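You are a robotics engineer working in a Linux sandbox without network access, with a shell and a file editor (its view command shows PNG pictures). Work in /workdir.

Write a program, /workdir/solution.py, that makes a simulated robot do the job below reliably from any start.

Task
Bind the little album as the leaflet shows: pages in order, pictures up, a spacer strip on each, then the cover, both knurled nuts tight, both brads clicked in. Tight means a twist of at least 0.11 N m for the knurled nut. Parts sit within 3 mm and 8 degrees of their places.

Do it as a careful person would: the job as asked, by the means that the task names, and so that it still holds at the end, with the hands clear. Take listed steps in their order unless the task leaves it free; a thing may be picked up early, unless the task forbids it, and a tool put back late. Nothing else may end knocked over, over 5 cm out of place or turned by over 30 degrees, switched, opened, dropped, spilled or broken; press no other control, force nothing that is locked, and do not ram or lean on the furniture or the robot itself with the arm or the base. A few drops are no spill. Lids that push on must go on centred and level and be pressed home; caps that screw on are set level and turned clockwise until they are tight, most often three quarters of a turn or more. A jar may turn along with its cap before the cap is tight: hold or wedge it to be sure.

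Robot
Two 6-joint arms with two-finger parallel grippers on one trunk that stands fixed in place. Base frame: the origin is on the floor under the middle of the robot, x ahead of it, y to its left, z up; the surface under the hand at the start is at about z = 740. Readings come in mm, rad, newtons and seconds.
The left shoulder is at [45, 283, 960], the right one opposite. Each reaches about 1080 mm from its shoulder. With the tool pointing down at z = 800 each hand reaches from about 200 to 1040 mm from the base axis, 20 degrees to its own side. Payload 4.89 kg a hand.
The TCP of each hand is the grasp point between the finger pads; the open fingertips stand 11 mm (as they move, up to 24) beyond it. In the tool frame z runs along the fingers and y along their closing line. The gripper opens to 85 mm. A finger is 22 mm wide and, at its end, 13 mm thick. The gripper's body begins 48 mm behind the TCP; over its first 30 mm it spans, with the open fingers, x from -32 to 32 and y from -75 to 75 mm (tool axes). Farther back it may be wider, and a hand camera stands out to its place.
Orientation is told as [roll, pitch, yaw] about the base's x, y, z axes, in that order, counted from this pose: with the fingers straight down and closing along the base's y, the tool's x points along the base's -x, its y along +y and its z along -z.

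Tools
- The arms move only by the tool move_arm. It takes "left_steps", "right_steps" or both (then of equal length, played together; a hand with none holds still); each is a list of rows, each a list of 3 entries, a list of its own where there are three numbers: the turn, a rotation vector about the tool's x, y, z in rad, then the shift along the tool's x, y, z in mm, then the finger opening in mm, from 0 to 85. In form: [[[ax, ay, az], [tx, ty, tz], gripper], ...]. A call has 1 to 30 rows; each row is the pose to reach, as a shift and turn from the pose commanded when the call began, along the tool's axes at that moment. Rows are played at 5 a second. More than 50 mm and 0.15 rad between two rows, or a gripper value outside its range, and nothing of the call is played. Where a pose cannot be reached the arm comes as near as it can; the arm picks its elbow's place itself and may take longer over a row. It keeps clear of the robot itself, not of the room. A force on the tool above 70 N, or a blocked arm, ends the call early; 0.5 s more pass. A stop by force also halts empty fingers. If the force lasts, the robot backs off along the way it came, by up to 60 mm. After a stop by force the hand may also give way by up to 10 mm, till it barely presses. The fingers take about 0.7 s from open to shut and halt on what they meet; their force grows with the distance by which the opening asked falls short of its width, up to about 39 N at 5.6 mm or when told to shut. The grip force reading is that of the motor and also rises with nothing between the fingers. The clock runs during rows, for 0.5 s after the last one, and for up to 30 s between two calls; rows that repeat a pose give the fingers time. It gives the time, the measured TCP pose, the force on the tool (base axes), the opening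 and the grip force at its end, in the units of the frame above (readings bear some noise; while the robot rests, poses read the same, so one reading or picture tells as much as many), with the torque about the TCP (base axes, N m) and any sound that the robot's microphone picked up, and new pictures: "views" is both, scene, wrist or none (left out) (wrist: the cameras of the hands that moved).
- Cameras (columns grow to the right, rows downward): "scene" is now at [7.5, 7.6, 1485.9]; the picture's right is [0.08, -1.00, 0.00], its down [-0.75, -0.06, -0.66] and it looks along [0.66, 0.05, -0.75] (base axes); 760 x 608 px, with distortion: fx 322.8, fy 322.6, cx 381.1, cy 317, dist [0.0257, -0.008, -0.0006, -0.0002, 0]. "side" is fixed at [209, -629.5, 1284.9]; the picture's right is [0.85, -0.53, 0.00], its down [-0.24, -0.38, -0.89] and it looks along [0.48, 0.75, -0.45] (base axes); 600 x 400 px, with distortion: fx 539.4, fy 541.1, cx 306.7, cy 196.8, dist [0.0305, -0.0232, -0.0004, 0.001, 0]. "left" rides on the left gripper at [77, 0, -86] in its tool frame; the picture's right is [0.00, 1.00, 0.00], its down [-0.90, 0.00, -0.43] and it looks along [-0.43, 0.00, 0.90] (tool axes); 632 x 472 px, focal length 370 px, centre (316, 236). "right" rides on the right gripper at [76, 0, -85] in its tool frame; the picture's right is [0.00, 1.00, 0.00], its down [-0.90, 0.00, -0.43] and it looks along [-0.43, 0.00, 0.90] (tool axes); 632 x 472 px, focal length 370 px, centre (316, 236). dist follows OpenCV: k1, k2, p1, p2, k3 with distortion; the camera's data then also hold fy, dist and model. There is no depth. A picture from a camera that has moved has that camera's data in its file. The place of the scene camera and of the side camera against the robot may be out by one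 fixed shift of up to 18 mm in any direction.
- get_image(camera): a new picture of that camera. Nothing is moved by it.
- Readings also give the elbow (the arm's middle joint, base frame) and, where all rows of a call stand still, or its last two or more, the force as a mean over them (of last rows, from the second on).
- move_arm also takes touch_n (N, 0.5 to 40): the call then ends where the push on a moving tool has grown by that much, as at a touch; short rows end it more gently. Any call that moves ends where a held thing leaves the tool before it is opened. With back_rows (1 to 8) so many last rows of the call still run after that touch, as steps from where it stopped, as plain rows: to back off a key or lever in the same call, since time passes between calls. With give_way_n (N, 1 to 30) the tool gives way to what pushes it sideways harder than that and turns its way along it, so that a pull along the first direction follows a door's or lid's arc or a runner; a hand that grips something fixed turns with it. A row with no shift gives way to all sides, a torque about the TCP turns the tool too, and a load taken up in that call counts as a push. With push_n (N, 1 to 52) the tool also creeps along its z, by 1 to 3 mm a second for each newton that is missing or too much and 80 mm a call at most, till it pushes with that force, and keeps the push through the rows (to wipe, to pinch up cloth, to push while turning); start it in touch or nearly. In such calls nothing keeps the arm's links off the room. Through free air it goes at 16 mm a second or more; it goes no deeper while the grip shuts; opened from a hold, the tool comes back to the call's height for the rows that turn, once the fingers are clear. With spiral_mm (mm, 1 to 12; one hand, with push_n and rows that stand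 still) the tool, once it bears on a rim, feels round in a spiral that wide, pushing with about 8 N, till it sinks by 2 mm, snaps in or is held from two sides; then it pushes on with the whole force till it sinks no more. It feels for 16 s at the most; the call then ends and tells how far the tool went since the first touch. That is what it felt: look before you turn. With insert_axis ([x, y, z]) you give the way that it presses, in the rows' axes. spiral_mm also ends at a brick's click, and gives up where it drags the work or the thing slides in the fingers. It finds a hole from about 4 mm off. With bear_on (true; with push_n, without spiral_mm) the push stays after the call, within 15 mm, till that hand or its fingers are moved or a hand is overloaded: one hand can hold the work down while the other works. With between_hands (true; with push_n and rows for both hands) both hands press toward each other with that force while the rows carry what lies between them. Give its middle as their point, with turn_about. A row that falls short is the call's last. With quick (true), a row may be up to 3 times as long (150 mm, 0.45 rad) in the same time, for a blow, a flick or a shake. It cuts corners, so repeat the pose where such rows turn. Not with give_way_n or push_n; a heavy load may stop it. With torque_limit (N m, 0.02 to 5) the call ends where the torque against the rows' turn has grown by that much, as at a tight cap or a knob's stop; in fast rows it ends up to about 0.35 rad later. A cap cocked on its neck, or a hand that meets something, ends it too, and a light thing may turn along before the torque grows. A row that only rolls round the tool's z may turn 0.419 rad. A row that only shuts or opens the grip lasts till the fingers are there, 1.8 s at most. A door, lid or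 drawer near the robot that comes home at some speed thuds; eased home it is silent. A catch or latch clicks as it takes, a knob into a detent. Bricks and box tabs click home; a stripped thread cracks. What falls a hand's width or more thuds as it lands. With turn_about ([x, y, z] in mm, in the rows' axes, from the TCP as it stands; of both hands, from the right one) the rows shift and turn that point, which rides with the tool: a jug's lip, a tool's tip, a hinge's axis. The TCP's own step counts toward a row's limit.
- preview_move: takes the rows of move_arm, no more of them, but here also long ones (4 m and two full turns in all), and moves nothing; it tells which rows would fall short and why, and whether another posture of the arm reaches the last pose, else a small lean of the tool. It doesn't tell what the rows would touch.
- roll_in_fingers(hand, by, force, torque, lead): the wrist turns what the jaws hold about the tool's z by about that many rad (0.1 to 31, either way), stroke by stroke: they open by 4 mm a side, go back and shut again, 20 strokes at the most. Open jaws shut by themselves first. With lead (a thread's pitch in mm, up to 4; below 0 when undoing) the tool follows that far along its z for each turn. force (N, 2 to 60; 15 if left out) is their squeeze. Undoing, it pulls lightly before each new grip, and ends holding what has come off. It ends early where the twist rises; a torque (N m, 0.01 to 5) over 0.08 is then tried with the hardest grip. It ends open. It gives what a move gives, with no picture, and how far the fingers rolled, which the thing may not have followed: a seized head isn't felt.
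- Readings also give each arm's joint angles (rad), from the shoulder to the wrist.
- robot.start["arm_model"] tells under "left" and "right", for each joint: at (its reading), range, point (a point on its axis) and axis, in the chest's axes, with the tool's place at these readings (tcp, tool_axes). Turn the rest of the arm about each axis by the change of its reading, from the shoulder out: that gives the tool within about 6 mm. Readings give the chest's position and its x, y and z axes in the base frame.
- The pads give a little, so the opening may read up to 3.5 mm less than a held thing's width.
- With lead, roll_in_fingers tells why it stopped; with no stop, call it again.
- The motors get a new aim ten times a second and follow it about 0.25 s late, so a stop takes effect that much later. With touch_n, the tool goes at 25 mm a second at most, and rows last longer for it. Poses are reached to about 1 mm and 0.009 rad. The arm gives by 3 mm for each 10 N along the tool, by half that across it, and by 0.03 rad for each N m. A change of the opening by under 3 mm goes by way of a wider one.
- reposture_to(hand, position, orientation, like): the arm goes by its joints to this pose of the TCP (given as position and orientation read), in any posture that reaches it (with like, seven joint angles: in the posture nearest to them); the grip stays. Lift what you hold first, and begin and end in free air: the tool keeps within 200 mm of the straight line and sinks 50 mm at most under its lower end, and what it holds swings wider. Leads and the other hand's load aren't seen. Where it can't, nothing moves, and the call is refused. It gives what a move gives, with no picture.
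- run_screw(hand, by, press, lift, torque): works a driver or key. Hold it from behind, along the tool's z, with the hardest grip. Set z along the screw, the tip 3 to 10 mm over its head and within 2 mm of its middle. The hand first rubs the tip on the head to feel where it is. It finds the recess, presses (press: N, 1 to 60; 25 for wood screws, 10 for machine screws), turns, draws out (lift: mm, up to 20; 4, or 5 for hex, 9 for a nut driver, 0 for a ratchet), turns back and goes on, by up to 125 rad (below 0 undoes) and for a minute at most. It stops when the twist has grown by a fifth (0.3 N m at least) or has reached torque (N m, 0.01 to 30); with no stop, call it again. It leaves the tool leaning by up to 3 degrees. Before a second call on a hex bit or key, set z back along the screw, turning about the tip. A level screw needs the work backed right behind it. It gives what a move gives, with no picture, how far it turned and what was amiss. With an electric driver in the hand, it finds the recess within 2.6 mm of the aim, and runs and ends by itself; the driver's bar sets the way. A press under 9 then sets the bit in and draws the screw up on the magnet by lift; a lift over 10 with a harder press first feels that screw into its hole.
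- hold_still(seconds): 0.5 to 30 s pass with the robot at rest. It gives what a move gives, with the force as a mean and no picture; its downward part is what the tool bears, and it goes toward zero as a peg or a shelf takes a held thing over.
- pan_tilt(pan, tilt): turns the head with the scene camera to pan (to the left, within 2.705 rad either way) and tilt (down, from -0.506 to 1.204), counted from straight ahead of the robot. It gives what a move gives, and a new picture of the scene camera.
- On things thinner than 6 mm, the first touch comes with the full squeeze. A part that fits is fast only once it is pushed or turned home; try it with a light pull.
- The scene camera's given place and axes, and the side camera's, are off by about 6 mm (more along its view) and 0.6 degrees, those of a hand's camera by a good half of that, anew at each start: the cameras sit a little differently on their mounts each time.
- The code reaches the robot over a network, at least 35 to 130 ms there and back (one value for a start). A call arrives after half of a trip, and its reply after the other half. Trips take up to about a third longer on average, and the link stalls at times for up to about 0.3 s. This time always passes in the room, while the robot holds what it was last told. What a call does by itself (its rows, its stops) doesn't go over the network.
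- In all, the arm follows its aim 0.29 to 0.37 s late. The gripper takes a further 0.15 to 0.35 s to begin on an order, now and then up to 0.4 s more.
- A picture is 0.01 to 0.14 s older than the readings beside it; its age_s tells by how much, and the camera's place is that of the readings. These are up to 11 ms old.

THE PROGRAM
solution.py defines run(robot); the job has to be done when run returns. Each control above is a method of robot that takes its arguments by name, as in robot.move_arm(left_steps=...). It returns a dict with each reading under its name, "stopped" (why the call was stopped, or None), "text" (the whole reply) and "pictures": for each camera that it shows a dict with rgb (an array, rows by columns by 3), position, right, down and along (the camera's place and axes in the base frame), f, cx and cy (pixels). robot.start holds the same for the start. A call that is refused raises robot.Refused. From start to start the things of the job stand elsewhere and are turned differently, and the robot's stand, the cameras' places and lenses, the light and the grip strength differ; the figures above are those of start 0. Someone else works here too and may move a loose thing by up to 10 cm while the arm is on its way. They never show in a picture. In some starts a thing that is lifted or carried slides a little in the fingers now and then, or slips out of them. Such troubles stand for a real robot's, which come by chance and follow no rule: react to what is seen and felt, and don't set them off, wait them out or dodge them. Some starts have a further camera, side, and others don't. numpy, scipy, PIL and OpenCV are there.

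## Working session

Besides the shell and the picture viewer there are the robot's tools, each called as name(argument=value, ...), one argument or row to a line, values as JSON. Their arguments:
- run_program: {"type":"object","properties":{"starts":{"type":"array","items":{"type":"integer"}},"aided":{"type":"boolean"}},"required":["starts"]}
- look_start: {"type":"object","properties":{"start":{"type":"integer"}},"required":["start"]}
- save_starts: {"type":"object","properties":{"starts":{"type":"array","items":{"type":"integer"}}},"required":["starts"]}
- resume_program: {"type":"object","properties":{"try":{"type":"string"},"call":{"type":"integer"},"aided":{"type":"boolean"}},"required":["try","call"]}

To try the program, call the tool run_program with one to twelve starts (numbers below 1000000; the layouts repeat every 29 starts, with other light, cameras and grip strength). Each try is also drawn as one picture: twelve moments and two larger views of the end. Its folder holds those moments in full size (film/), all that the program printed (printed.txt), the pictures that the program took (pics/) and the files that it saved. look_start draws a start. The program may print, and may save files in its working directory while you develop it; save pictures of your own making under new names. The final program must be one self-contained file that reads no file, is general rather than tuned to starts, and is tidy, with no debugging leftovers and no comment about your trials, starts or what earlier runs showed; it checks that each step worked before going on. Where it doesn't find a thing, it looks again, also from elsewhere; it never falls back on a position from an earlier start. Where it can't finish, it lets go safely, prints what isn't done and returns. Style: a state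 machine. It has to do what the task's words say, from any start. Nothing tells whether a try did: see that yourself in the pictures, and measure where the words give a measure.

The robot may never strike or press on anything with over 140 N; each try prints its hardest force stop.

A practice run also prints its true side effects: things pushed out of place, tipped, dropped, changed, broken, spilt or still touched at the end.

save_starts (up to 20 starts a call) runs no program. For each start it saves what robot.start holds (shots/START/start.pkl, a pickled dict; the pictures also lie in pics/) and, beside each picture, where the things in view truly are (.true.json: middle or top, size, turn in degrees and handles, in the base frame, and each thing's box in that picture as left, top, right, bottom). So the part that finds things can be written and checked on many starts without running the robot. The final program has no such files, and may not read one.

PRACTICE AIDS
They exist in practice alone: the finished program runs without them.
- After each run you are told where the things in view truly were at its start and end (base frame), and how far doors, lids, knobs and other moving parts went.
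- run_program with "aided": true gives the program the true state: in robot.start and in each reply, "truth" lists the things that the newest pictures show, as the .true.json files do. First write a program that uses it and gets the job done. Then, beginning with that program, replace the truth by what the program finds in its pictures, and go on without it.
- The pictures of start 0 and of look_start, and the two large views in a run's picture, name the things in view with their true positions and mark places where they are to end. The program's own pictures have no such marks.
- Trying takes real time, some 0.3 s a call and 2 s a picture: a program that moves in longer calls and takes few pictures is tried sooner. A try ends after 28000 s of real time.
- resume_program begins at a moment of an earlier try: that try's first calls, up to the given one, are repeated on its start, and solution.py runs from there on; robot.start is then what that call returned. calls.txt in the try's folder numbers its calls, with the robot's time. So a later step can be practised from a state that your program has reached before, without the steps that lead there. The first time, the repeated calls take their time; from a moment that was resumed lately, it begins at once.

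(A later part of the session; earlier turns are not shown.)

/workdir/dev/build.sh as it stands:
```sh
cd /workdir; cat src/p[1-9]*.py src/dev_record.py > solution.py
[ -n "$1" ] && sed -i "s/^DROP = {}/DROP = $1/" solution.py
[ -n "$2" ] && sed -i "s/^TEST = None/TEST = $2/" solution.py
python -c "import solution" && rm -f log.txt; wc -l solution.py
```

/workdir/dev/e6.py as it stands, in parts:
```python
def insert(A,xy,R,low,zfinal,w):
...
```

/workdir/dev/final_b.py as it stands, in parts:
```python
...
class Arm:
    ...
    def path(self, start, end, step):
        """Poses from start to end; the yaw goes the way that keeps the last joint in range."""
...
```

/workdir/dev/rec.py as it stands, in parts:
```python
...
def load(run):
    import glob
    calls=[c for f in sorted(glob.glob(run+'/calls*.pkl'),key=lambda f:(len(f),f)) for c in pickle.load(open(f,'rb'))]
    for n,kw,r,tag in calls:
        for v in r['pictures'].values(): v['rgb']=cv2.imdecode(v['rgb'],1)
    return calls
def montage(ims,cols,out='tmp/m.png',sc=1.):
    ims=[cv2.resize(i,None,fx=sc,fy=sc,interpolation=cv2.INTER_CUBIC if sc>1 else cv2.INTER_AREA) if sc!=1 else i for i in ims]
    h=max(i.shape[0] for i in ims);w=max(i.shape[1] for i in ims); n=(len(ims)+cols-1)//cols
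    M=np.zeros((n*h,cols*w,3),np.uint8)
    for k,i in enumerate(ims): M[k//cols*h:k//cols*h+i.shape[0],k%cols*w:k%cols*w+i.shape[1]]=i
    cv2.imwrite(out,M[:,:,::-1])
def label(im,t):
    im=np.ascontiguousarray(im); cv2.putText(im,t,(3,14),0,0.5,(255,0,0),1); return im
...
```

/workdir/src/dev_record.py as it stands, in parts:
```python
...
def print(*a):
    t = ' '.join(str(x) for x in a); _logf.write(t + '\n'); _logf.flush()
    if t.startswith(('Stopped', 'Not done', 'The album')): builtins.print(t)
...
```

run_program(
  starts=[124,125,126,127,128,129,130,131],
)

```text
start 124: the program ran to its end; ended at 1505 s after 651 calls; force stops 0; side effects: none; picture: runs/035_start124/film.png
truly, at the start (base frame, mm): red page middle [801.0, 400.0, 761.0], turned -90.0 degrees; spacer strip middle [725.0, -283.0, 748.0], turned -94.0 degrees; yellow page middle [698.0, 257.0, 761.0], turned -90.0 degrees; spacer strip middle [928.0, -20.0, 756.0], turned -94.0 degrees; blue page middle [904.0, 257.0, 761.0], turned -90.0 degrees; spacer strip middle [851.0, -285.0, 747.0], turned -138.0 degrees; green page middle [698.0, 400.0, 761.0], turned -90.0 degrees; spacer strip middle [952.0, -209.0, 751.0], turned -56.0 degrees; purple page middle [801.0, 257.0, 761.0], turned -90.0 degrees; spacer strip middle [899.0, -155.0, 751.0], turned 75.0 degrees; front cover middle [904.0, 400.0, 761.0], turned -90.0 degrees; knurled nut middle [894.0, -3.0, 755.0], turned -34.0 degrees; knurled nut middle [705.0, -250.0, 755.0], turned 78.0 degrees; daisy brad middle [722.0, 140.0, 757.0], turned 28.0 degrees; daisy brad middle [842.0, -50.0, 757.0], turned -77.0 degrees; album project board middle [793.0, 105.0, 750.0], turned -90.0 degrees
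truly, at the end (base frame, mm): red page middle [832.0, 103.0, 758.0], turned -91.0 degrees; spacer strip middle [851.0, 104.0, 787.0], turned -90.0 degrees; yellow page middle [831.0, 104.0, 765.0], turned -89.0 degrees; spacer strip middle [852.0, 103.0, 760.0], turned -90.0 degrees; blue page middle [833.0, 104.0, 772.0], turned -90.0 degrees; spacer strip middle [852.0, 103.0, 781.0], turned -90.0 degrees; green page middle [832.0, 104.0, 779.0], turned -89.0 degrees; spacer strip middle [851.0, 104.0, 774.0], turned 90.0 degrees; purple page middle [833.0, 103.0, 786.0], turned -90.0 degrees; spacer strip middle [851.0, 104.0, 767.0], turned 90.0 degrees; front cover middle [832.0, 103.0, 792.0], turned -90.0 degrees; knurled nut middle [852.0, 68.0, 801.0], turned -122.0 degrees; knurled nut middle [852.0, 140.0, 801.0], turned -146.0 degrees; daisy brad middle [818.0, 144.0, 798.0], turned 30.0 degrees; daisy brad middle [818.0, 62.0, 798.0], turned -30.0 degrees; folded teal baby t-shirt middle [807.0, -556.0, 770.0], turned -89.0 degrees
The yellow page slipped out of the fingers.
The yellow page is not yet in its place.
The knurled nut is tight: it resists 0.21 N m.
The knurled nut slipped out of the fingers.
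The knurled nut slipped out of the fingers.
The knurled nut slipped out of the fingers.
The knurled nut slipped out of the fingers.
The knurled nut is tight: it resists 0.21 N m.
The daisy brad has clicked in.
The daisy brad has clicked in.
The album is bound.

start 125: the program ran to its end; ended at 972 s after 430 calls; force stops 0; side effects: none; picture: runs/035_start125/film.png
truly, at the start (base frame, mm): red page middle [701.0, 300.0, 761.0], turned -90.0 degrees; spacer strip middle [626.0, -5.0, 751.0], turned -151.0 degrees; yellow page middle [598.0, 157.0, 761.0], turned -90.0 degrees; spacer strip middle [869.0, -289.0, 742.0], turned -88.0 degrees; blue page middle [804.0, 157.0, 761.0], turned -90.0 degrees; spacer strip middle [806.0, -370.0, 742.0], turned -176.0 degrees; green page middle [598.0, 300.0, 761.0], turned -90.0 degrees; spacer strip middle [682.0, -249.0, 751.0], turned -89.0 degrees; purple page middle [701.0, 157.0, 761.0], turned -90.0 degrees; spacer strip middle [784.0, -174.0, 751.0], turned -89.0 degrees; front cover middle [804.0, 300.0, 761.0], turned -90.0 degrees; knurled nut middle [658.0, -131.0, 755.0], turned -149.0 degrees; knurled nut middle [806.0, -232.0, 755.0], turned -129.0 degrees; daisy brad middle [608.0, -230.0, 757.0], turned -143.0 degrees; daisy brad middle [580.0, -149.0, 757.0], turned 29.0 degrees; album project board middle [693.0, 5.0, 750.0], turned -90.0 degrees
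truly, at the end (base frame, mm): red page middle [729.0, 4.0, 758.0], turned -89.0 degrees; spacer strip middle [749.0, 5.0, 760.0], turned -89.0 degrees; yellow page middle [729.0, 4.0, 765.0], turned -89.0 degrees; spacer strip middle [750.0, 5.0, 781.0], turned -90.0 degrees; blue page middle [729.0, 6.0, 772.0], turned -90.0 degrees; spacer strip middle [750.0, 4.0, 788.0], turned -89.0 degrees; green page middle [730.0, 6.0, 779.0], turned -90.0 degrees; spacer strip middle [749.0, 5.0, 774.0], turned -90.0 degrees; purple page middle [729.0, 5.0, 786.0], turned -90.0 degrees; spacer strip middle [749.0, 6.0, 767.0], turned -90.0 degrees; front cover middle [730.0, 6.0, 793.0], turned -89.0 degrees; knurled nut middle [750.0, -31.0, 801.0], turned 16.0 degrees; knurled nut middle [750.0, 41.0, 801.0], turned -165.0 degrees; daisy brad middle [716.0, -36.0, 798.0], turned -148.0 degrees; daisy brad middle [716.0, 46.0, 798.0], turned 29.0 degrees; folded teal baby t-shirt middle [707.0, -656.0, 770.0], turned -89.0 degrees
The knurled nut is tight: it resists 0.22 N m.
The knurled nut is tight: it resists 0.22 N m.
The daisy brad has clicked in.
The daisy brad has clicked in.
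The album is bound.

start 126: the program ran to its end; ended at 1021 s after 459 calls; force stops 0; side effects: none; picture: runs/035_start126/film.png
truly, at the start (base frame, mm): red page middle [701.0, 300.0, 761.0], turned -90.0 degrees; spacer strip middle [553.0, -330.0, 751.0], turned -109.0 degrees; yellow page middle [598.0, 157.0, 761.0], turned -90.0 degrees; spacer strip middle [844.0, -263.0, 751.0], turned 31.0 degrees; blue page middle [804.0, 157.0, 761.0], turned -90.0 degrees; spacer strip middle [727.0, -376.0, 749.0], turned 87.0 degrees; green page middle [598.0, 300.0, 761.0], turned -90.0 degrees; spacer strip middle [829.0, -352.0, 751.0], turned -42.0 degrees; purple page middle [701.0, 157.0, 761.0], turned -90.0 degrees; spacer strip middle [756.0, -302.0, 751.0], turned -90.0 degrees; front cover middle [804.0, 300.0, 761.0], turned -90.0 degrees; knurled nut middle [547.0, 11.0, 755.0], turned -26.0 degrees; knurled nut middle [650.0, -373.0, 746.0], turned 23.0 degrees; daisy brad middle [856.0, -71.0, 757.0], turned -10.0 degrees; daisy brad middle [533.0, -172.0, 757.0], turned 79.0 degrees; album project board middle [693.0, 5.0, 750.0], turned -90.0 degrees
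truly, at the end (base frame, mm): red page middle [732.0, 5.0, 758.0], turned -91.0 degrees; spacer strip middle [753.0, 5.0, 788.0], turned -91.0 degrees; yellow page middle [732.0, 6.0, 765.0], turned -90.0 degrees; spacer strip middle [753.0, 5.0, 760.0], turned 90.0 degrees; blue page middle [732.0, 6.0, 772.0], turned -90.0 degrees; spacer strip middle [753.0, 6.0, 781.0], turned 90.0 degrees; green page middle [732.0, 6.0, 779.0], turned -90.0 degrees; spacer strip middle [752.0, 5.0, 774.0], turned -90.0 degrees; purple page middle [733.0, 5.0, 786.0], turned -90.0 degrees; spacer strip middle [752.0, 4.0, 767.0], turned -90.0 degrees; front cover middle [733.0, 5.0, 792.0], turned -91.0 degrees; knurled nut middle [753.0, 41.0, 801.0], turned -163.0 degrees; knurled nut middle [753.0, -31.0, 801.0], turned -73.0 degrees; daisy brad middle [719.0, -36.0, 798.0], turned 30.0 degrees; daisy brad middle [720.0, 46.0, 798.0], turned 90.0 degrees; folded teal baby t-shirt middle [708.0, -656.0, 770.0], turned -89.0 degrees
The spacer strip slipped out of the fingers.
The spacer strip is not yet in its place.
The spacer strip was not gripped well.
The knurled nut is tight: it resists 0.22 N m.
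The knurled nut is tight: it resists 0.22 N m.
The daisy brad has clicked in.
The daisy brad has clicked in.
The album is bound.

start 127: the program ran to its end; ended at 1181 s after 505 calls; force stops 0; side effects: none; picture: runs/035_start127/film.png
truly, at the start (base frame, mm): red page middle [651.0, 300.0, 761.0], turned -90.0 degrees; spacer strip middle [801.0, -309.0, 751.0], turned -68.0 degrees; yellow page middle [548.0, 157.0, 761.0], turned -90.0 degrees; spacer strip middle [565.0, 21.0, 751.0], turned 143.0 degrees; blue page middle [754.0, 157.0, 761.0], turned -90.0 degrees; spacer strip middle [632.0, -387.0, 747.0], turned 36.0 degrees; green page middle [548.0, 300.0, 761.0], turned -90.0 degrees; spacer strip middle [770.0, 19.0, 751.0], turned 123.0 degrees; purple page middle [651.0, 157.0, 761.0], turned -90.0 degrees; spacer strip middle [673.0, -263.0, 751.0], turned 58.0 degrees; front cover middle [754.0, 300.0, 761.0], turned -90.0 degrees; knurled nut middle [784.0, -124.0, 755.0], turned 9.0 degrees; knurled nut middle [733.0, -364.0, 748.0], turned -97.0 degrees; daisy brad middle [597.0, -80.0, 757.0], turned 180.0 degrees; daisy brad middle [518.0, -59.0, 757.0], turned 92.0 degrees; back cover middle [683.0, 5.0, 778.0], turned -90.0 degrees
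truly, at the end (base frame, mm): red page middle [682.0, 4.0, 758.0], turned -90.0 degrees; spacer strip middle [701.0, 4.0, 781.0], turned -90.0 degrees; yellow page middle [681.0, 5.0, 765.0], turned -91.0 degrees; spacer strip middle [701.0, 4.0, 767.0], turned 89.0 degrees; blue page middle [681.0, 5.0, 772.0], turned -90.0 degrees; spacer strip middle [701.0, 4.0, 788.0], turned 90.0 degrees; green page middle [681.0, 5.0, 779.0], turned -91.0 degrees; spacer strip middle [701.0, 5.0, 760.0], turned 90.0 degrees; purple page middle [682.0, 4.0, 786.0], turned -90.0 degrees; spacer strip middle [702.0, 4.0, 774.0], turned 90.0 degrees; front cover middle [682.0, 4.0, 793.0], turned -90.0 degrees; knurled nut middle [702.0, 40.0, 801.0], turned -103.0 degrees; knurled nut middle [701.0, -32.0, 801.0], turned -61.0 degrees; daisy brad middle [668.0, -37.0, 798.0], turned 149.0 degrees; daisy brad middle [668.0, 45.0, 798.0], turned 90.0 degrees; folded teal baby t-shirt middle [657.0, -656.0, 770.0], turned -89.0 degrees
The spacer strip slipped out of the fingers.
The green page slipped out of the fingers.
The knurled nut is tight: it resists 0.22 N m.
The knurled nut slipped out of the fingers.
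The knurled nut is tight: it resists 0.22 N m.
The daisy brad has clicked in.
The daisy brad has clicked in.
The album is bound.

start 128: the program ran to its end; ended at 939 s after 424 calls; force stops 0; side effects: none; picture: runs/035_start128/film.png
truly, at the start (base frame, mm): red page middle [651.0, 250.0, 761.0], turned -90.0 degrees; spacer strip middle [507.0, -169.0, 751.0], turned 71.0 degrees; yellow page middle [548.0, 107.0, 761.0], turned -90.0 degrees; spacer strip middle [586.0, -13.0, 751.0], turned 154.0 degrees; blue page middle [754.0, 107.0, 761.0], turned -90.0 degrees; spacer strip middle [731.0, -265.0, 751.0], turned -90.0 degrees; green page middle [548.0, 250.0, 761.0], turned -90.0 degrees; spacer strip middle [736.0, -151.0, 760.0], turned 174.0 degrees; purple page middle [651.0, 107.0, 761.0], turned -90.0 degrees; spacer strip middle [528.0, -209.0, 760.0], turned 81.0 degrees; front cover middle [754.0, 250.0, 761.0], turned -90.0 degrees; knurled nut middle [761.0, -125.0, 755.0], turned -80.0 degrees; knurled nut middle [480.0, -307.0, 755.0], turned 99.0 degrees; daisy brad middle [528.0, -365.0, 757.0], turned -148.0 degrees; daisy brad middle [570.0, -339.0, 757.0], turned 103.0 degrees; back cover middle [683.0, -45.0, 778.0], turned -90.0 degrees
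truly, at the end (base frame, mm): red page middle [681.0, -43.0, 758.0], turned -91.0 degrees; spacer strip middle [700.0, -45.0, 774.0], turned 89.0 degrees; yellow page middle [681.0, -44.0, 765.0], turned -91.0 degrees; spacer strip middle [701.0, -44.0, 760.0], turned 89.0 degrees; blue page middle [681.0, -44.0, 772.0], turned -91.0 degrees; spacer strip middle [700.0, -44.0, 788.0], turned -91.0 degrees; green page middle [680.0, -44.0, 779.0], turned -91.0 degrees; spacer strip middle [700.0, -44.0, 767.0], turned -91.0 degrees; purple page middle [680.0, -45.0, 786.0], turned -91.0 degrees; spacer strip middle [701.0, -44.0, 781.0], turned 89.0 degrees; front cover middle [681.0, -45.0, 792.0], turned -90.0 degrees; knurled nut middle [700.0, -80.0, 801.0], turned -177.0 degrees; knurled nut middle [701.0, -8.0, 801.0], turned 12.0 degrees; daisy brad middle [667.0, -4.0, 798.0], turned -150.0 degrees; daisy brad middle [667.0, -86.0, 798.0], turned 151.0 degrees; folded teal baby t-shirt middle [657.0, -706.0, 770.0], turned -89.0 degrees
The knurled nut is tight: it resists 0.22 N m.
The knurled nut is tight: it resists 0.22 N m.
The daisy brad has clicked in.
The daisy brad has clicked in.
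The album is bound.

start 129: the program ran to its end; ended at 1279 s after 575 calls; force stops 0; side effects: none; picture: runs/035_start129/film.png
truly, at the start (base frame, mm): red page middle [701.0, 400.0, 761.0], turned -90.0 degrees; spacer strip middle [556.0, -9.0, 751.0], turned -73.0 degrees; yellow page middle [598.0, 257.0, 761.0], turned -90.0 degrees; spacer strip middle [609.0, -233.0, 751.0], turned -109.0 degrees; blue page middle [804.0, 257.0, 761.0], turned -90.0 degrees; spacer strip middle [722.0, -76.0, 751.0], turned 178.0 degrees; green page middle [598.0, 400.0, 761.0], turned -90.0 degrees; spacer strip middle [826.0, -209.0, 751.0], turned -98.0 degrees; purple page middle [701.0, 257.0, 761.0], turned -90.0 degrees; spacer strip middle [727.0, -294.0, 747.0], turned -51.0 degrees; front cover middle [804.0, 400.0, 761.0], turned -90.0 degrees; knurled nut middle [665.0, 47.0, 755.0], turned 135.0 degrees; knurled nut middle [582.0, -316.0, 746.0], turned -178.0 degrees; daisy brad middle [850.0, 103.0, 757.0], turned -144.0 degrees; daisy brad middle [613.0, 62.0, 757.0], turned -124.0 degrees; album project board middle [693.0, 105.0, 750.0], turned -90.0 degrees
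truly, at the end (base frame, mm): red page middle [733.0, 105.0, 758.0], turned -90.0 degrees; spacer strip middle [752.0, 105.0, 767.0], turned -90.0 degrees; yellow page middle [733.0, 106.0, 765.0], turned -90.0 degrees; spacer strip middle [753.0, 104.0, 781.0], turned -90.0 degrees; blue page middle [734.0, 105.0, 772.0], turned -90.0 degrees; spacer strip middle [752.0, 105.0, 760.0], turned -90.0 degrees; green page middle [733.0, 105.0, 779.0], turned -90.0 degrees; spacer strip middle [752.0, 105.0, 774.0], turned -90.0 degrees; purple page middle [733.0, 104.0, 786.0], turned -90.0 degrees; spacer strip middle [752.0, 104.0, 788.0], turned 90.0 degrees; front cover middle [733.0, 106.0, 793.0], turned -91.0 degrees; knurled nut middle [753.0, 69.0, 801.0], turned 65.0 degrees; knurled nut middle [753.0, 141.0, 801.0], turned 160.0 degrees; daisy brad middle [719.0, 147.0, 798.0], turned -150.0 degrees; daisy brad middle [718.0, 65.0, 798.0], turned -90.0 degrees; folded teal baby t-shirt middle [707.0, -556.0, 770.0], turned -89.0 degrees
The blue page slipped out of the fingers.
The blue page is not yet in its place.
The spacer strip slipped out of the fingers.
The spacer strip is not yet in its place.
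The spacer strip slipped out of the fingers.
The spacer strip is not yet in its place.
The spacer strip was not gripped well.
The knurled nut is tight: it resists 0.22 N m.
The knurled nut is tight: it resists 0.22 N m.
The daisy brad has clicked in.
The daisy brad has clicked in.
The album is bound.

start 130: the program ran to its end; ended at 1072 s after 460 calls; force stops 0; side effects: none; picture: runs/035_start130/film.png
truly, at the start (base frame, mm): red page middle [651.0, 200.0, 761.0], turned -90.0 degrees; spacer strip middle [493.0, 46.0, 751.0], turned 96.0 degrees; yellow page middle [548.0, 57.0, 761.0], turned -90.0 degrees; spacer strip middle [487.0, -145.0, 751.0], turned 76.0 degrees; blue page middle [754.0, 57.0, 761.0], turned -90.0 degrees; spacer strip middle [606.0, -267.0, 756.0], turned -43.0 degrees; green page middle [548.0, 200.0, 761.0], turned -90.0 degrees; spacer strip middle [543.0, -33.0, 751.0], turned 1.0 degrees; purple page middle [651.0, 57.0, 761.0], turned -90.0 degrees; spacer strip middle [745.0, -151.0, 751.0], turned -101.0 degrees; front cover middle [754.0, 200.0, 761.0], turned -90.0 degrees; knurled nut middle [790.0, -28.0, 755.0], turned -49.0 degrees; knurled nut middle [563.0, -442.0, 755.0], turned 156.0 degrees; daisy brad middle [658.0, -377.0, 757.0], turned -5.0 degrees; daisy brad middle [534.0, -126.0, 757.0], turned -175.0 degrees; back cover middle [683.0, -95.0, 778.0], turned -90.0 degrees
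truly, at the end (base frame, mm): red page middle [682.0, -96.0, 758.0], turned -90.0 degrees; spacer strip middle [703.0, -96.0, 788.0], turned 90.0 degrees; yellow page middle [684.0, -95.0, 765.0], turned -90.0 degrees; spacer strip middle [703.0, -96.0, 781.0], turned 90.0 degrees; blue page middle [683.0, -97.0, 772.0], turned -90.0 degrees; spacer strip middle [702.0, -96.0, 774.0], turned 90.0 degrees; green page middle [682.0, -96.0, 779.0], turned -90.0 degrees; spacer strip middle [702.0, -96.0, 767.0], turned -90.0 degrees; purple page middle [683.0, -97.0, 786.0], turned -90.0 degrees; spacer strip middle [702.0, -96.0, 760.0], turned -90.0 degrees; front cover middle [682.0, -96.0, 792.0], turned -90.0 degrees; knurled nut middle [703.0, -60.0, 801.0], turned -141.0 degrees; knurled nut middle [703.0, -132.0, 801.0], turned 108.0 degrees; daisy brad middle [668.0, -55.0, 798.0], turned 31.0 degrees; daisy brad middle [668.0, -137.0, 798.0], turned -151.0 degrees; folded teal baby t-shirt middle [657.0, -756.0, 770.0], turned -89.0 degrees
The spacer strip was not reached: the fingers touched something.
The spacer strip is not seen where it was.
The knurled nut is tight: it resists 0.22 N m.
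The knurled nut is tight: it resists 0.22 N m.
The daisy brad has clicked in.
The daisy brad has clicked in.
The album is bound.

start 131: the program ran to its end; ended at 1266 s after 536 calls; force stops 3, the hardest at 70 N; side effects: none; picture: runs/035_start131/film.png
truly, at the start (base frame, mm): red page middle [601.0, 200.0, 761.0], turned -90.0 degrees; spacer strip middle [631.0, -476.0, 748.0], turned 123.0 degrees; yellow page middle [498.0, 57.0, 761.0], turned -90.0 degrees; spacer strip middle [530.0, -478.0, 748.0], turned 44.0 degrees; blue page middle [704.0, 57.0, 761.0], turned -90.0 degrees; spacer strip middle [496.0, -293.0, 757.0], turned -102.0 degrees; green page middle [498.0, 200.0, 761.0], turned -90.0 degrees; spacer strip middle [439.0, -252.0, 751.0], turned -77.0 degrees; purple page middle [601.0, 57.0, 761.0], turned -90.0 degrees; spacer strip middle [544.0, -110.0, 751.0], turned 89.0 degrees; front cover middle [704.0, 200.0, 761.0], turned -90.0 degrees; knurled nut middle [703.0, -47.0, 755.0], turned -41.0 degrees; knurled nut middle [776.0, -384.0, 746.0], turned 103.0 degrees; daisy brad middle [702.0, -333.0, 757.0], turned 177.0 degrees; daisy brad middle [650.0, -204.0, 766.0], turned -121.0 degrees; album project board middle [593.0, -95.0, 750.0], turned -90.0 degrees
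truly, at the end (base frame, mm): red page middle [509.0, -80.0, 758.0], turned -70.0 degrees; spacer strip middle [528.0, -73.0, 781.0], turned -70.0 degrees; yellow page middle [509.0, -80.0, 765.0], turned -70.0 degrees; spacer strip middle [529.0, -74.0, 788.0], turned 110.0 degrees; blue page middle [509.0, -80.0, 772.0], turned -70.0 degrees; spacer strip middle [528.0, -73.0, 767.0], turned -70.0 degrees; green page middle [510.0, -80.0, 779.0], turned -70.0 degrees; spacer strip middle [529.0, -74.0, 774.0], turned -70.0 degrees; purple page middle [510.0, -80.0, 786.0], turned -70.0 degrees; spacer strip middle [529.0, -73.0, 760.0], turned 110.0 degrees; front cover middle [510.0, -80.0, 793.0], turned -70.0 degrees; knurled nut middle [516.0, -40.0, 806.0], turned -13.0 degrees; knurled nut middle [541.0, -107.0, 801.0], turned 75.0 degrees; daisy brad middle [702.0, -334.0, 757.0], turned 177.0 degrees; daisy brad middle [650.0, -205.0, 766.0], turned -121.0 degrees; folded teal baby t-shirt middle [608.0, -756.0, 770.0], turned -89.0 degrees
The knurled nut is tight: it resists 0.22 N m.
The knurled nut would not go in.
The knurled nut is not seen where it was.
The knurled nut is not seen where it was.
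Stopped in SURVEY: no knurled nut was found
Not done: knurled nut, daisy brad, daisy brad
```

```bash
cd /workdir; ls runs/035_start131/pics | tail -60 | tr '\n' ' ' | sed 's/_right//g; s/\.png//g; s/[0-9]*\.json//g'; echo; sed -n '385,440p' runs/035_start131/calls.txt | awk '{printf "%s:%s ",$1,$2}'; sh dev/build.sh
```

```text
 535  536  537  538  539  540  541  542  554  556  557  558  559  560  561  569  570  571  572  573  574  575  576  577  578  579  580  581  592  593 
385:885.1 386:886.3 387:888.3 388:890.1 389:891.3 390:908.7 391:910.2 392:912.5 393:913.6 394:914.6 395:916.2 396:918.4 397:920.0 398:924.5 399:926.1 400:932.3 401:933.6 402:936.4 403:937.5 404:938.7 405:939.9 406:941.5 407:942.5 408:945.3 409:946.0 410:947.0 411:948.8 412:951.0 413:952.6 414:956.1 415:957.7 416:962.2 417:963.9 418:966.8 419:968.9 420:971.4 421:973.6 422:976.7 423:978.9 424:980.9 425:989.7 426:993.3 427:994.9 428:998.3 429:999.9 430:1004.4 431:1006.0 432:1008.6 433:1010.2 434:1013.5 435:1015.1 436:1017.8 437:1020.0 438:1022.4 439:1024.4 440:1027.9 1929 solution.py
```

run_program(
  starts=[131],
  aided=true,
)

```text
start 131: the program ran to its end; ended at 1157 s after 477 calls; force stops 0; side effects: none; picture: runs/036_start131/film.png
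truly, at the start (base frame, mm): red page middle [601.0, 200.0, 761.0], turned -90.0 degrees; spacer strip middle [631.0, -476.0, 748.0], turned 123.0 degrees; yellow page middle [498.0, 57.0, 761.0], turned -90.0 degrees; spacer strip middle [530.0, -478.0, 748.0], turned 44.0 degrees; blue page middle [704.0, 57.0, 761.0], turned -90.0 degrees; spacer strip middle [496.0, -293.0, 757.0], turned -102.0 degrees; green page middle [498.0, 200.0, 761.0], turned -90.0 degrees; spacer strip middle [439.0, -252.0, 751.0], turned -77.0 degrees; purple page middle [601.0, 57.0, 761.0], turned -90.0 degrees; spacer strip middle [544.0, -110.0, 751.0], turned 89.0 degrees; front cover middle [704.0, 200.0, 761.0], turned -90.0 degrees; knurled nut middle [703.0, -47.0, 755.0], turned -41.0 degrees; knurled nut middle [776.0, -384.0, 746.0], turned 103.0 degrees; daisy brad middle [702.0, -333.0, 757.0], turned 177.0 degrees; daisy brad middle [650.0, -204.0, 766.0], turned -121.0 degrees; album project board middle [593.0, -95.0, 750.0], turned -90.0 degrees
truly, at the end (base frame, mm): red page middle [634.0, -96.0, 758.0], turned -89.0 degrees; spacer strip middle [654.0, -97.0, 781.0], turned 90.0 degrees; yellow page middle [633.0, -96.0, 765.0], turned -90.0 degrees; spacer strip middle [653.0, -96.0, 788.0], turned 90.0 degrees; blue page middle [633.0, -95.0, 772.0], turned -89.0 degrees; spacer strip middle [653.0, -95.0, 767.0], turned -89.0 degrees; green page middle [634.0, -95.0, 779.0], turned -89.0 degrees; spacer strip middle [653.0, -96.0, 774.0], turned -89.0 degrees; purple page middle [633.0, -95.0, 786.0], turned -89.0 degrees; spacer strip middle [652.0, -97.0, 760.0], turned 90.0 degrees; front cover middle [633.0, -97.0, 793.0], turned -89.0 degrees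; knurled nut middle [652.0, -60.0, 801.0], turned -149.0 degrees; knurled nut middle [653.0, -132.0, 801.0], turned 43.0 degrees; daisy brad middle [620.0, -138.0, 798.0], turned -149.0 degrees; daisy brad middle [619.0, -56.0, 798.0], turned -150.0 degrees; folded teal baby t-shirt middle [608.0, -756.0, 770.0], turned -89.0 degrees
The album is bound.
```

```bash
cd /workdir; ls runs/035_start131/pics/*.png | tail -62 | head -30 | xargs -n1 basename | tr '\n' ' '; cat $(ls runs/035_start131/pics/*.json | tail -1) | head -c 500; ls runs/035_start131/film; python - <<'EOF'
import glob,cv2,numpy as np,sys
sys.path.insert(0,'/workdir/dev')
from rec import *
fs=sorted(glob.glob('/workdir/runs/035_start131/pics/*.png'))[-58:-38]
montage([label(cv2.resize(cv2.imread(f)[:,:,::-1],None,fx=.42,fy=.42,interpolation=cv2.INTER_AREA),f.split('/')[-1][:5]) for f in fs],5)
EOF
```

```text
488_right.png 489_right.png 490_right.png 491_right.png 492_right.png 493_right.png 495_left.png 496_left.png 497_left.png 498_left.png 500_right.png 501_right.png 502_right.png 503_right.png 504_right.png 506_right.png 507_right.png 508_right.png 509_right.png 510_right.png 511_right.png 512_right.png 513_right.png 524_left.png 525_left.png 526_left.png 527_left.png 529_right.png 531_right.png 532_right.png {"position": [551.9, -198.9, 932.8], "right": [-0.7167, 0.6974, 0.0043], "down": [0.6304, 0.6453, 0.4315], "along": [0.2981, 0.312, -0.9021], "f": 370.0, "cx": 316.0, "cy": 236.0, "age_s": 0.12}00_0s.png
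01_42s.png
02_80s.png
03_155s.png
04_220s.png
05_306s.png
06_426s.png
07_592s.png
08_771s.png
09_958s.png
10_1122s.png
11_1266s.png
```

View /workdir/tmp/m.png

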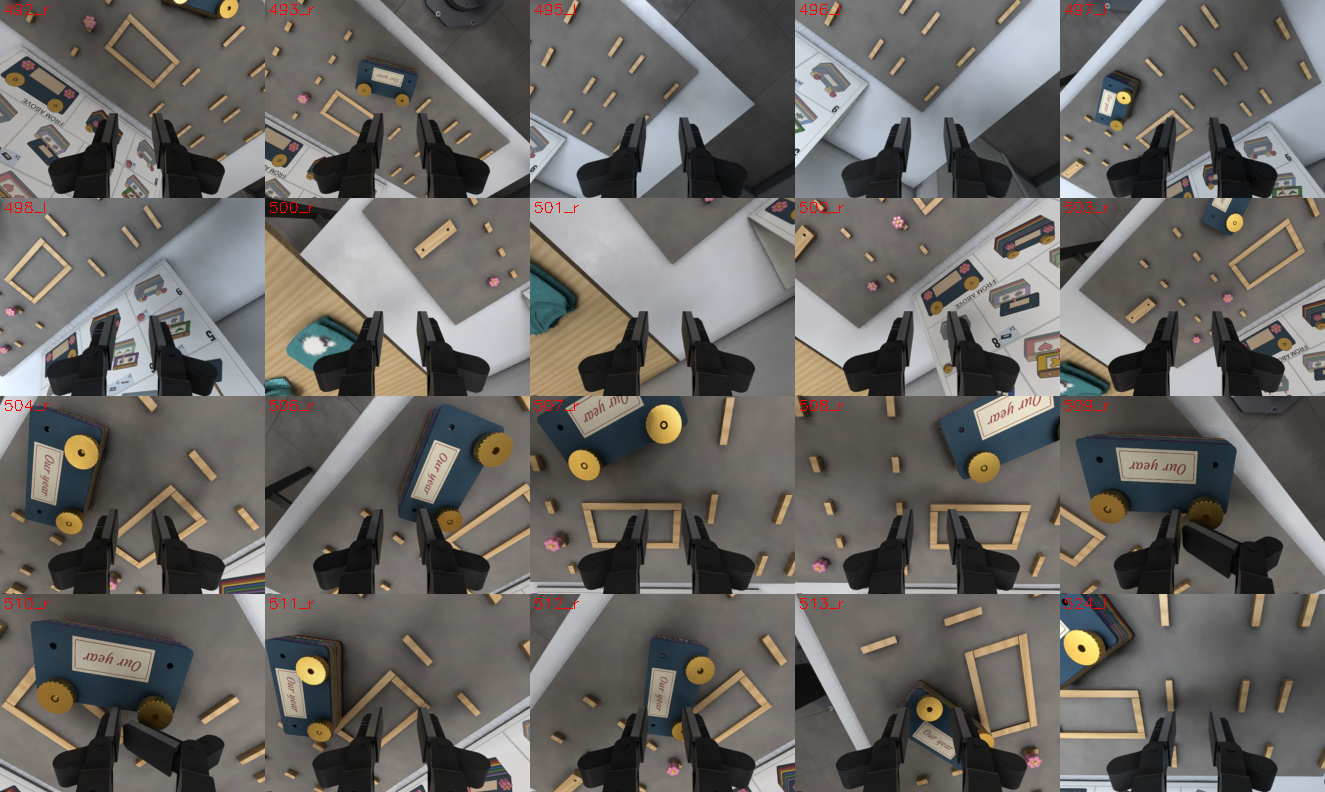

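```bash
cd /workdir; python - <<'EOF'
import glob,cv2,numpy as np,sys,json
sys.path.insert(0,'/workdir/dev')
from rec import *
fs=sorted(glob.glob('/workdir/runs/035_start131/pics/*.png'))[-76:-61]
for f in fs: print(f.split('/')[-1],json.load(open(f[:-3]+'json'))['position'],end='; ')
montage([label(cv2.resize(cv2.imread(f)[:,:,::-1],None,fx=.42,fy=.42,interpolation=cv2.INTER_AREA),f.split('/')[-1][:5]) for f in fs],5)
EOF
echo; sed -n '395,475p' runs/035_start131/calls.txt | awk '{printf "%s:%.1f ",$1,$2-p; p=$2}'; echo; awk '/^CARRY knurled/{c++} c==2' runs/036_start131/log.txt | head -16 | cut -c1-250
```

```text
471_right.png [427.1, -402.3, 1071.1]; 472_right.png [626.8, -402.6, 1071.5]; 473_right.png [627.7, -152.4, 1073.0]; 474_right.png [428.7, -153.8, 1070.4]; 476_left.png [433.2, 133.9, 1066.1]; 477_left.png [631.4, 134.4, 1073.8]; 479_right.png [505.2, -55.4, 935.3]; 480_right.png [505.8, -164.9, 936.2]; 481_right.png [432.6, -47.3, 983.4]; 482_right.png [506.0, -125.0, 985.0]; 483_right.png [540.8, -48.8, 985.4]; 484_right.png [461.0, -127.9, 986.2]; 485_right.png [470.4, 24.5, 937.9]; 487_right.png [473.2, -89.4, 933.5]; 488_right.png [459.0, -112.4, 974.6]; 
395:916.2 396:2.2 397:1.6 398:4.5 399:1.6 400:6.2 401:1.3 402:2.8 403:1.1 404:1.2 405:1.2 406:1.6 407:1.0 408:2.8 409:0.7 410:1.0 411:1.8 412:2.2 413:1.6 414:3.5 415:1.6 416:4.5 417:1.7 418:2.9 419:2.1 420:2.5 421:2.2 422:3.1 423:2.2 424:2.0 425:8.8 426:3.6 427:1.6 428:3.4 429:1.6 430:4.5 431:1.6 432:2.6 433:1.6 434:3.3 435:1.6 436:2.7 437:2.2 438:2.4 439:2.0 440:3.5 441:2.1 442:2.1 443:9.5 444:2.0 445:3.3 446:2.1 447:2.3 448:2.4 449:2.0 450:8.1 451:1.6 452:3.3 453:1.6 454:3.8 455:1.6 456:4.4 457:1.6 458:5.8 459:1.3 460:2.8 461:1.2 462:1.2 463:1.4 464:3.1 465:1.0 466:1.0 467:1.8 468:3.8 469:3.0 470:1.7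 471:3.4 472:2.2 473:3.3 474:2.2 475:2.0 
CARRY knurled nut #385
   #385 t950 r n4 g14  [702.6, -47.5, 829.5] [0.0, 0.0, -0.009] w 23.0 22.5 F [-0.5, 0.0, -0.7] Tz 0.0 
   #386 t952 r n5 g14 {'views': 'wrist'} [653.6, -60.0, 842.2] [0.002, 0.004, -0.523] w 23.0 22.4 F [0.7, -0.8, -0.6] Tz -0.02 
 * in hand [-0.34  0.21  0.  ] 0.000 0.980 40.861 13.913
THREAD knurled nut #387
   #387 t954 r n7 g14 {'touch_n': 4} [654.2, -59.6, 827.1] [0.002, 0.002, -0.523] w 23.0 21.8 F [-0.2, 0.4, 0.0] Tz 0.03 ['stopped in row 7 (right hand): the force on the tool changed by as much as was asked; the commanded pose now l']
   #388 t956 r n5 g14 {'torque_limit': 0.07} [654.0, -60.2, 826.9] [-0.002, 0.002, -2.496] w 23.0 22.5 F [-1.8, 2.2, 3.0] Tz 0.03 
   #389 t958 r n1 g30  [653.8, -60.2, 826.8] [0.0, 0.002, -2.5] w 29.9 0.1 F [0.2, 0.3, 0.0] Tz -0.02 
TIGHTEN knurled nut #390
   #390 t962 r n15 g30  [653.0, -59.0, 825.1] [0.005, -0.002, -3.081] w 29.9 0.0 F [-0.7, 0.3, 0.3] Tz -0.05 
   #391 t963 r n2 g30  [652.7, -60.4, 824.1] [-0.003, 0.002, -3.082] w 29.9 0.1 F [1.1, 0.8, 0.2] Tz -0.04 
   #392 t966 r n1 g14  [652.8, -60.5, 824.2] [-0.003, 0.002, -3.08] w 22.8 27.4 F [0.3, 0.1, 0.4] Tz 0.04 
   #393 t969 r n15 g14 {'torque_limit': 0.07} [652.8, -61.1, 823.1] [0.0, 0.0, -2.501] w 22.8 27.0 F [-0.6, 0.8, 0.1] Tz 0.02 
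 * stroke 0 -2.852
   #394 t971 r n1 g31  [653.9, -61.3, 823.2] [0.0, 0.0, -2.501] w 30.9 0.1 F [0.5, 0.6, -0.1] Tz -0.04 
   #395 t974 r n15 g31  [653.2, -60.7, 822.9] [-0.002, 0.005, -3.077] w 30.9 0.0 F [-0.7, -0.1, 0.1] Tz -0.05 
```

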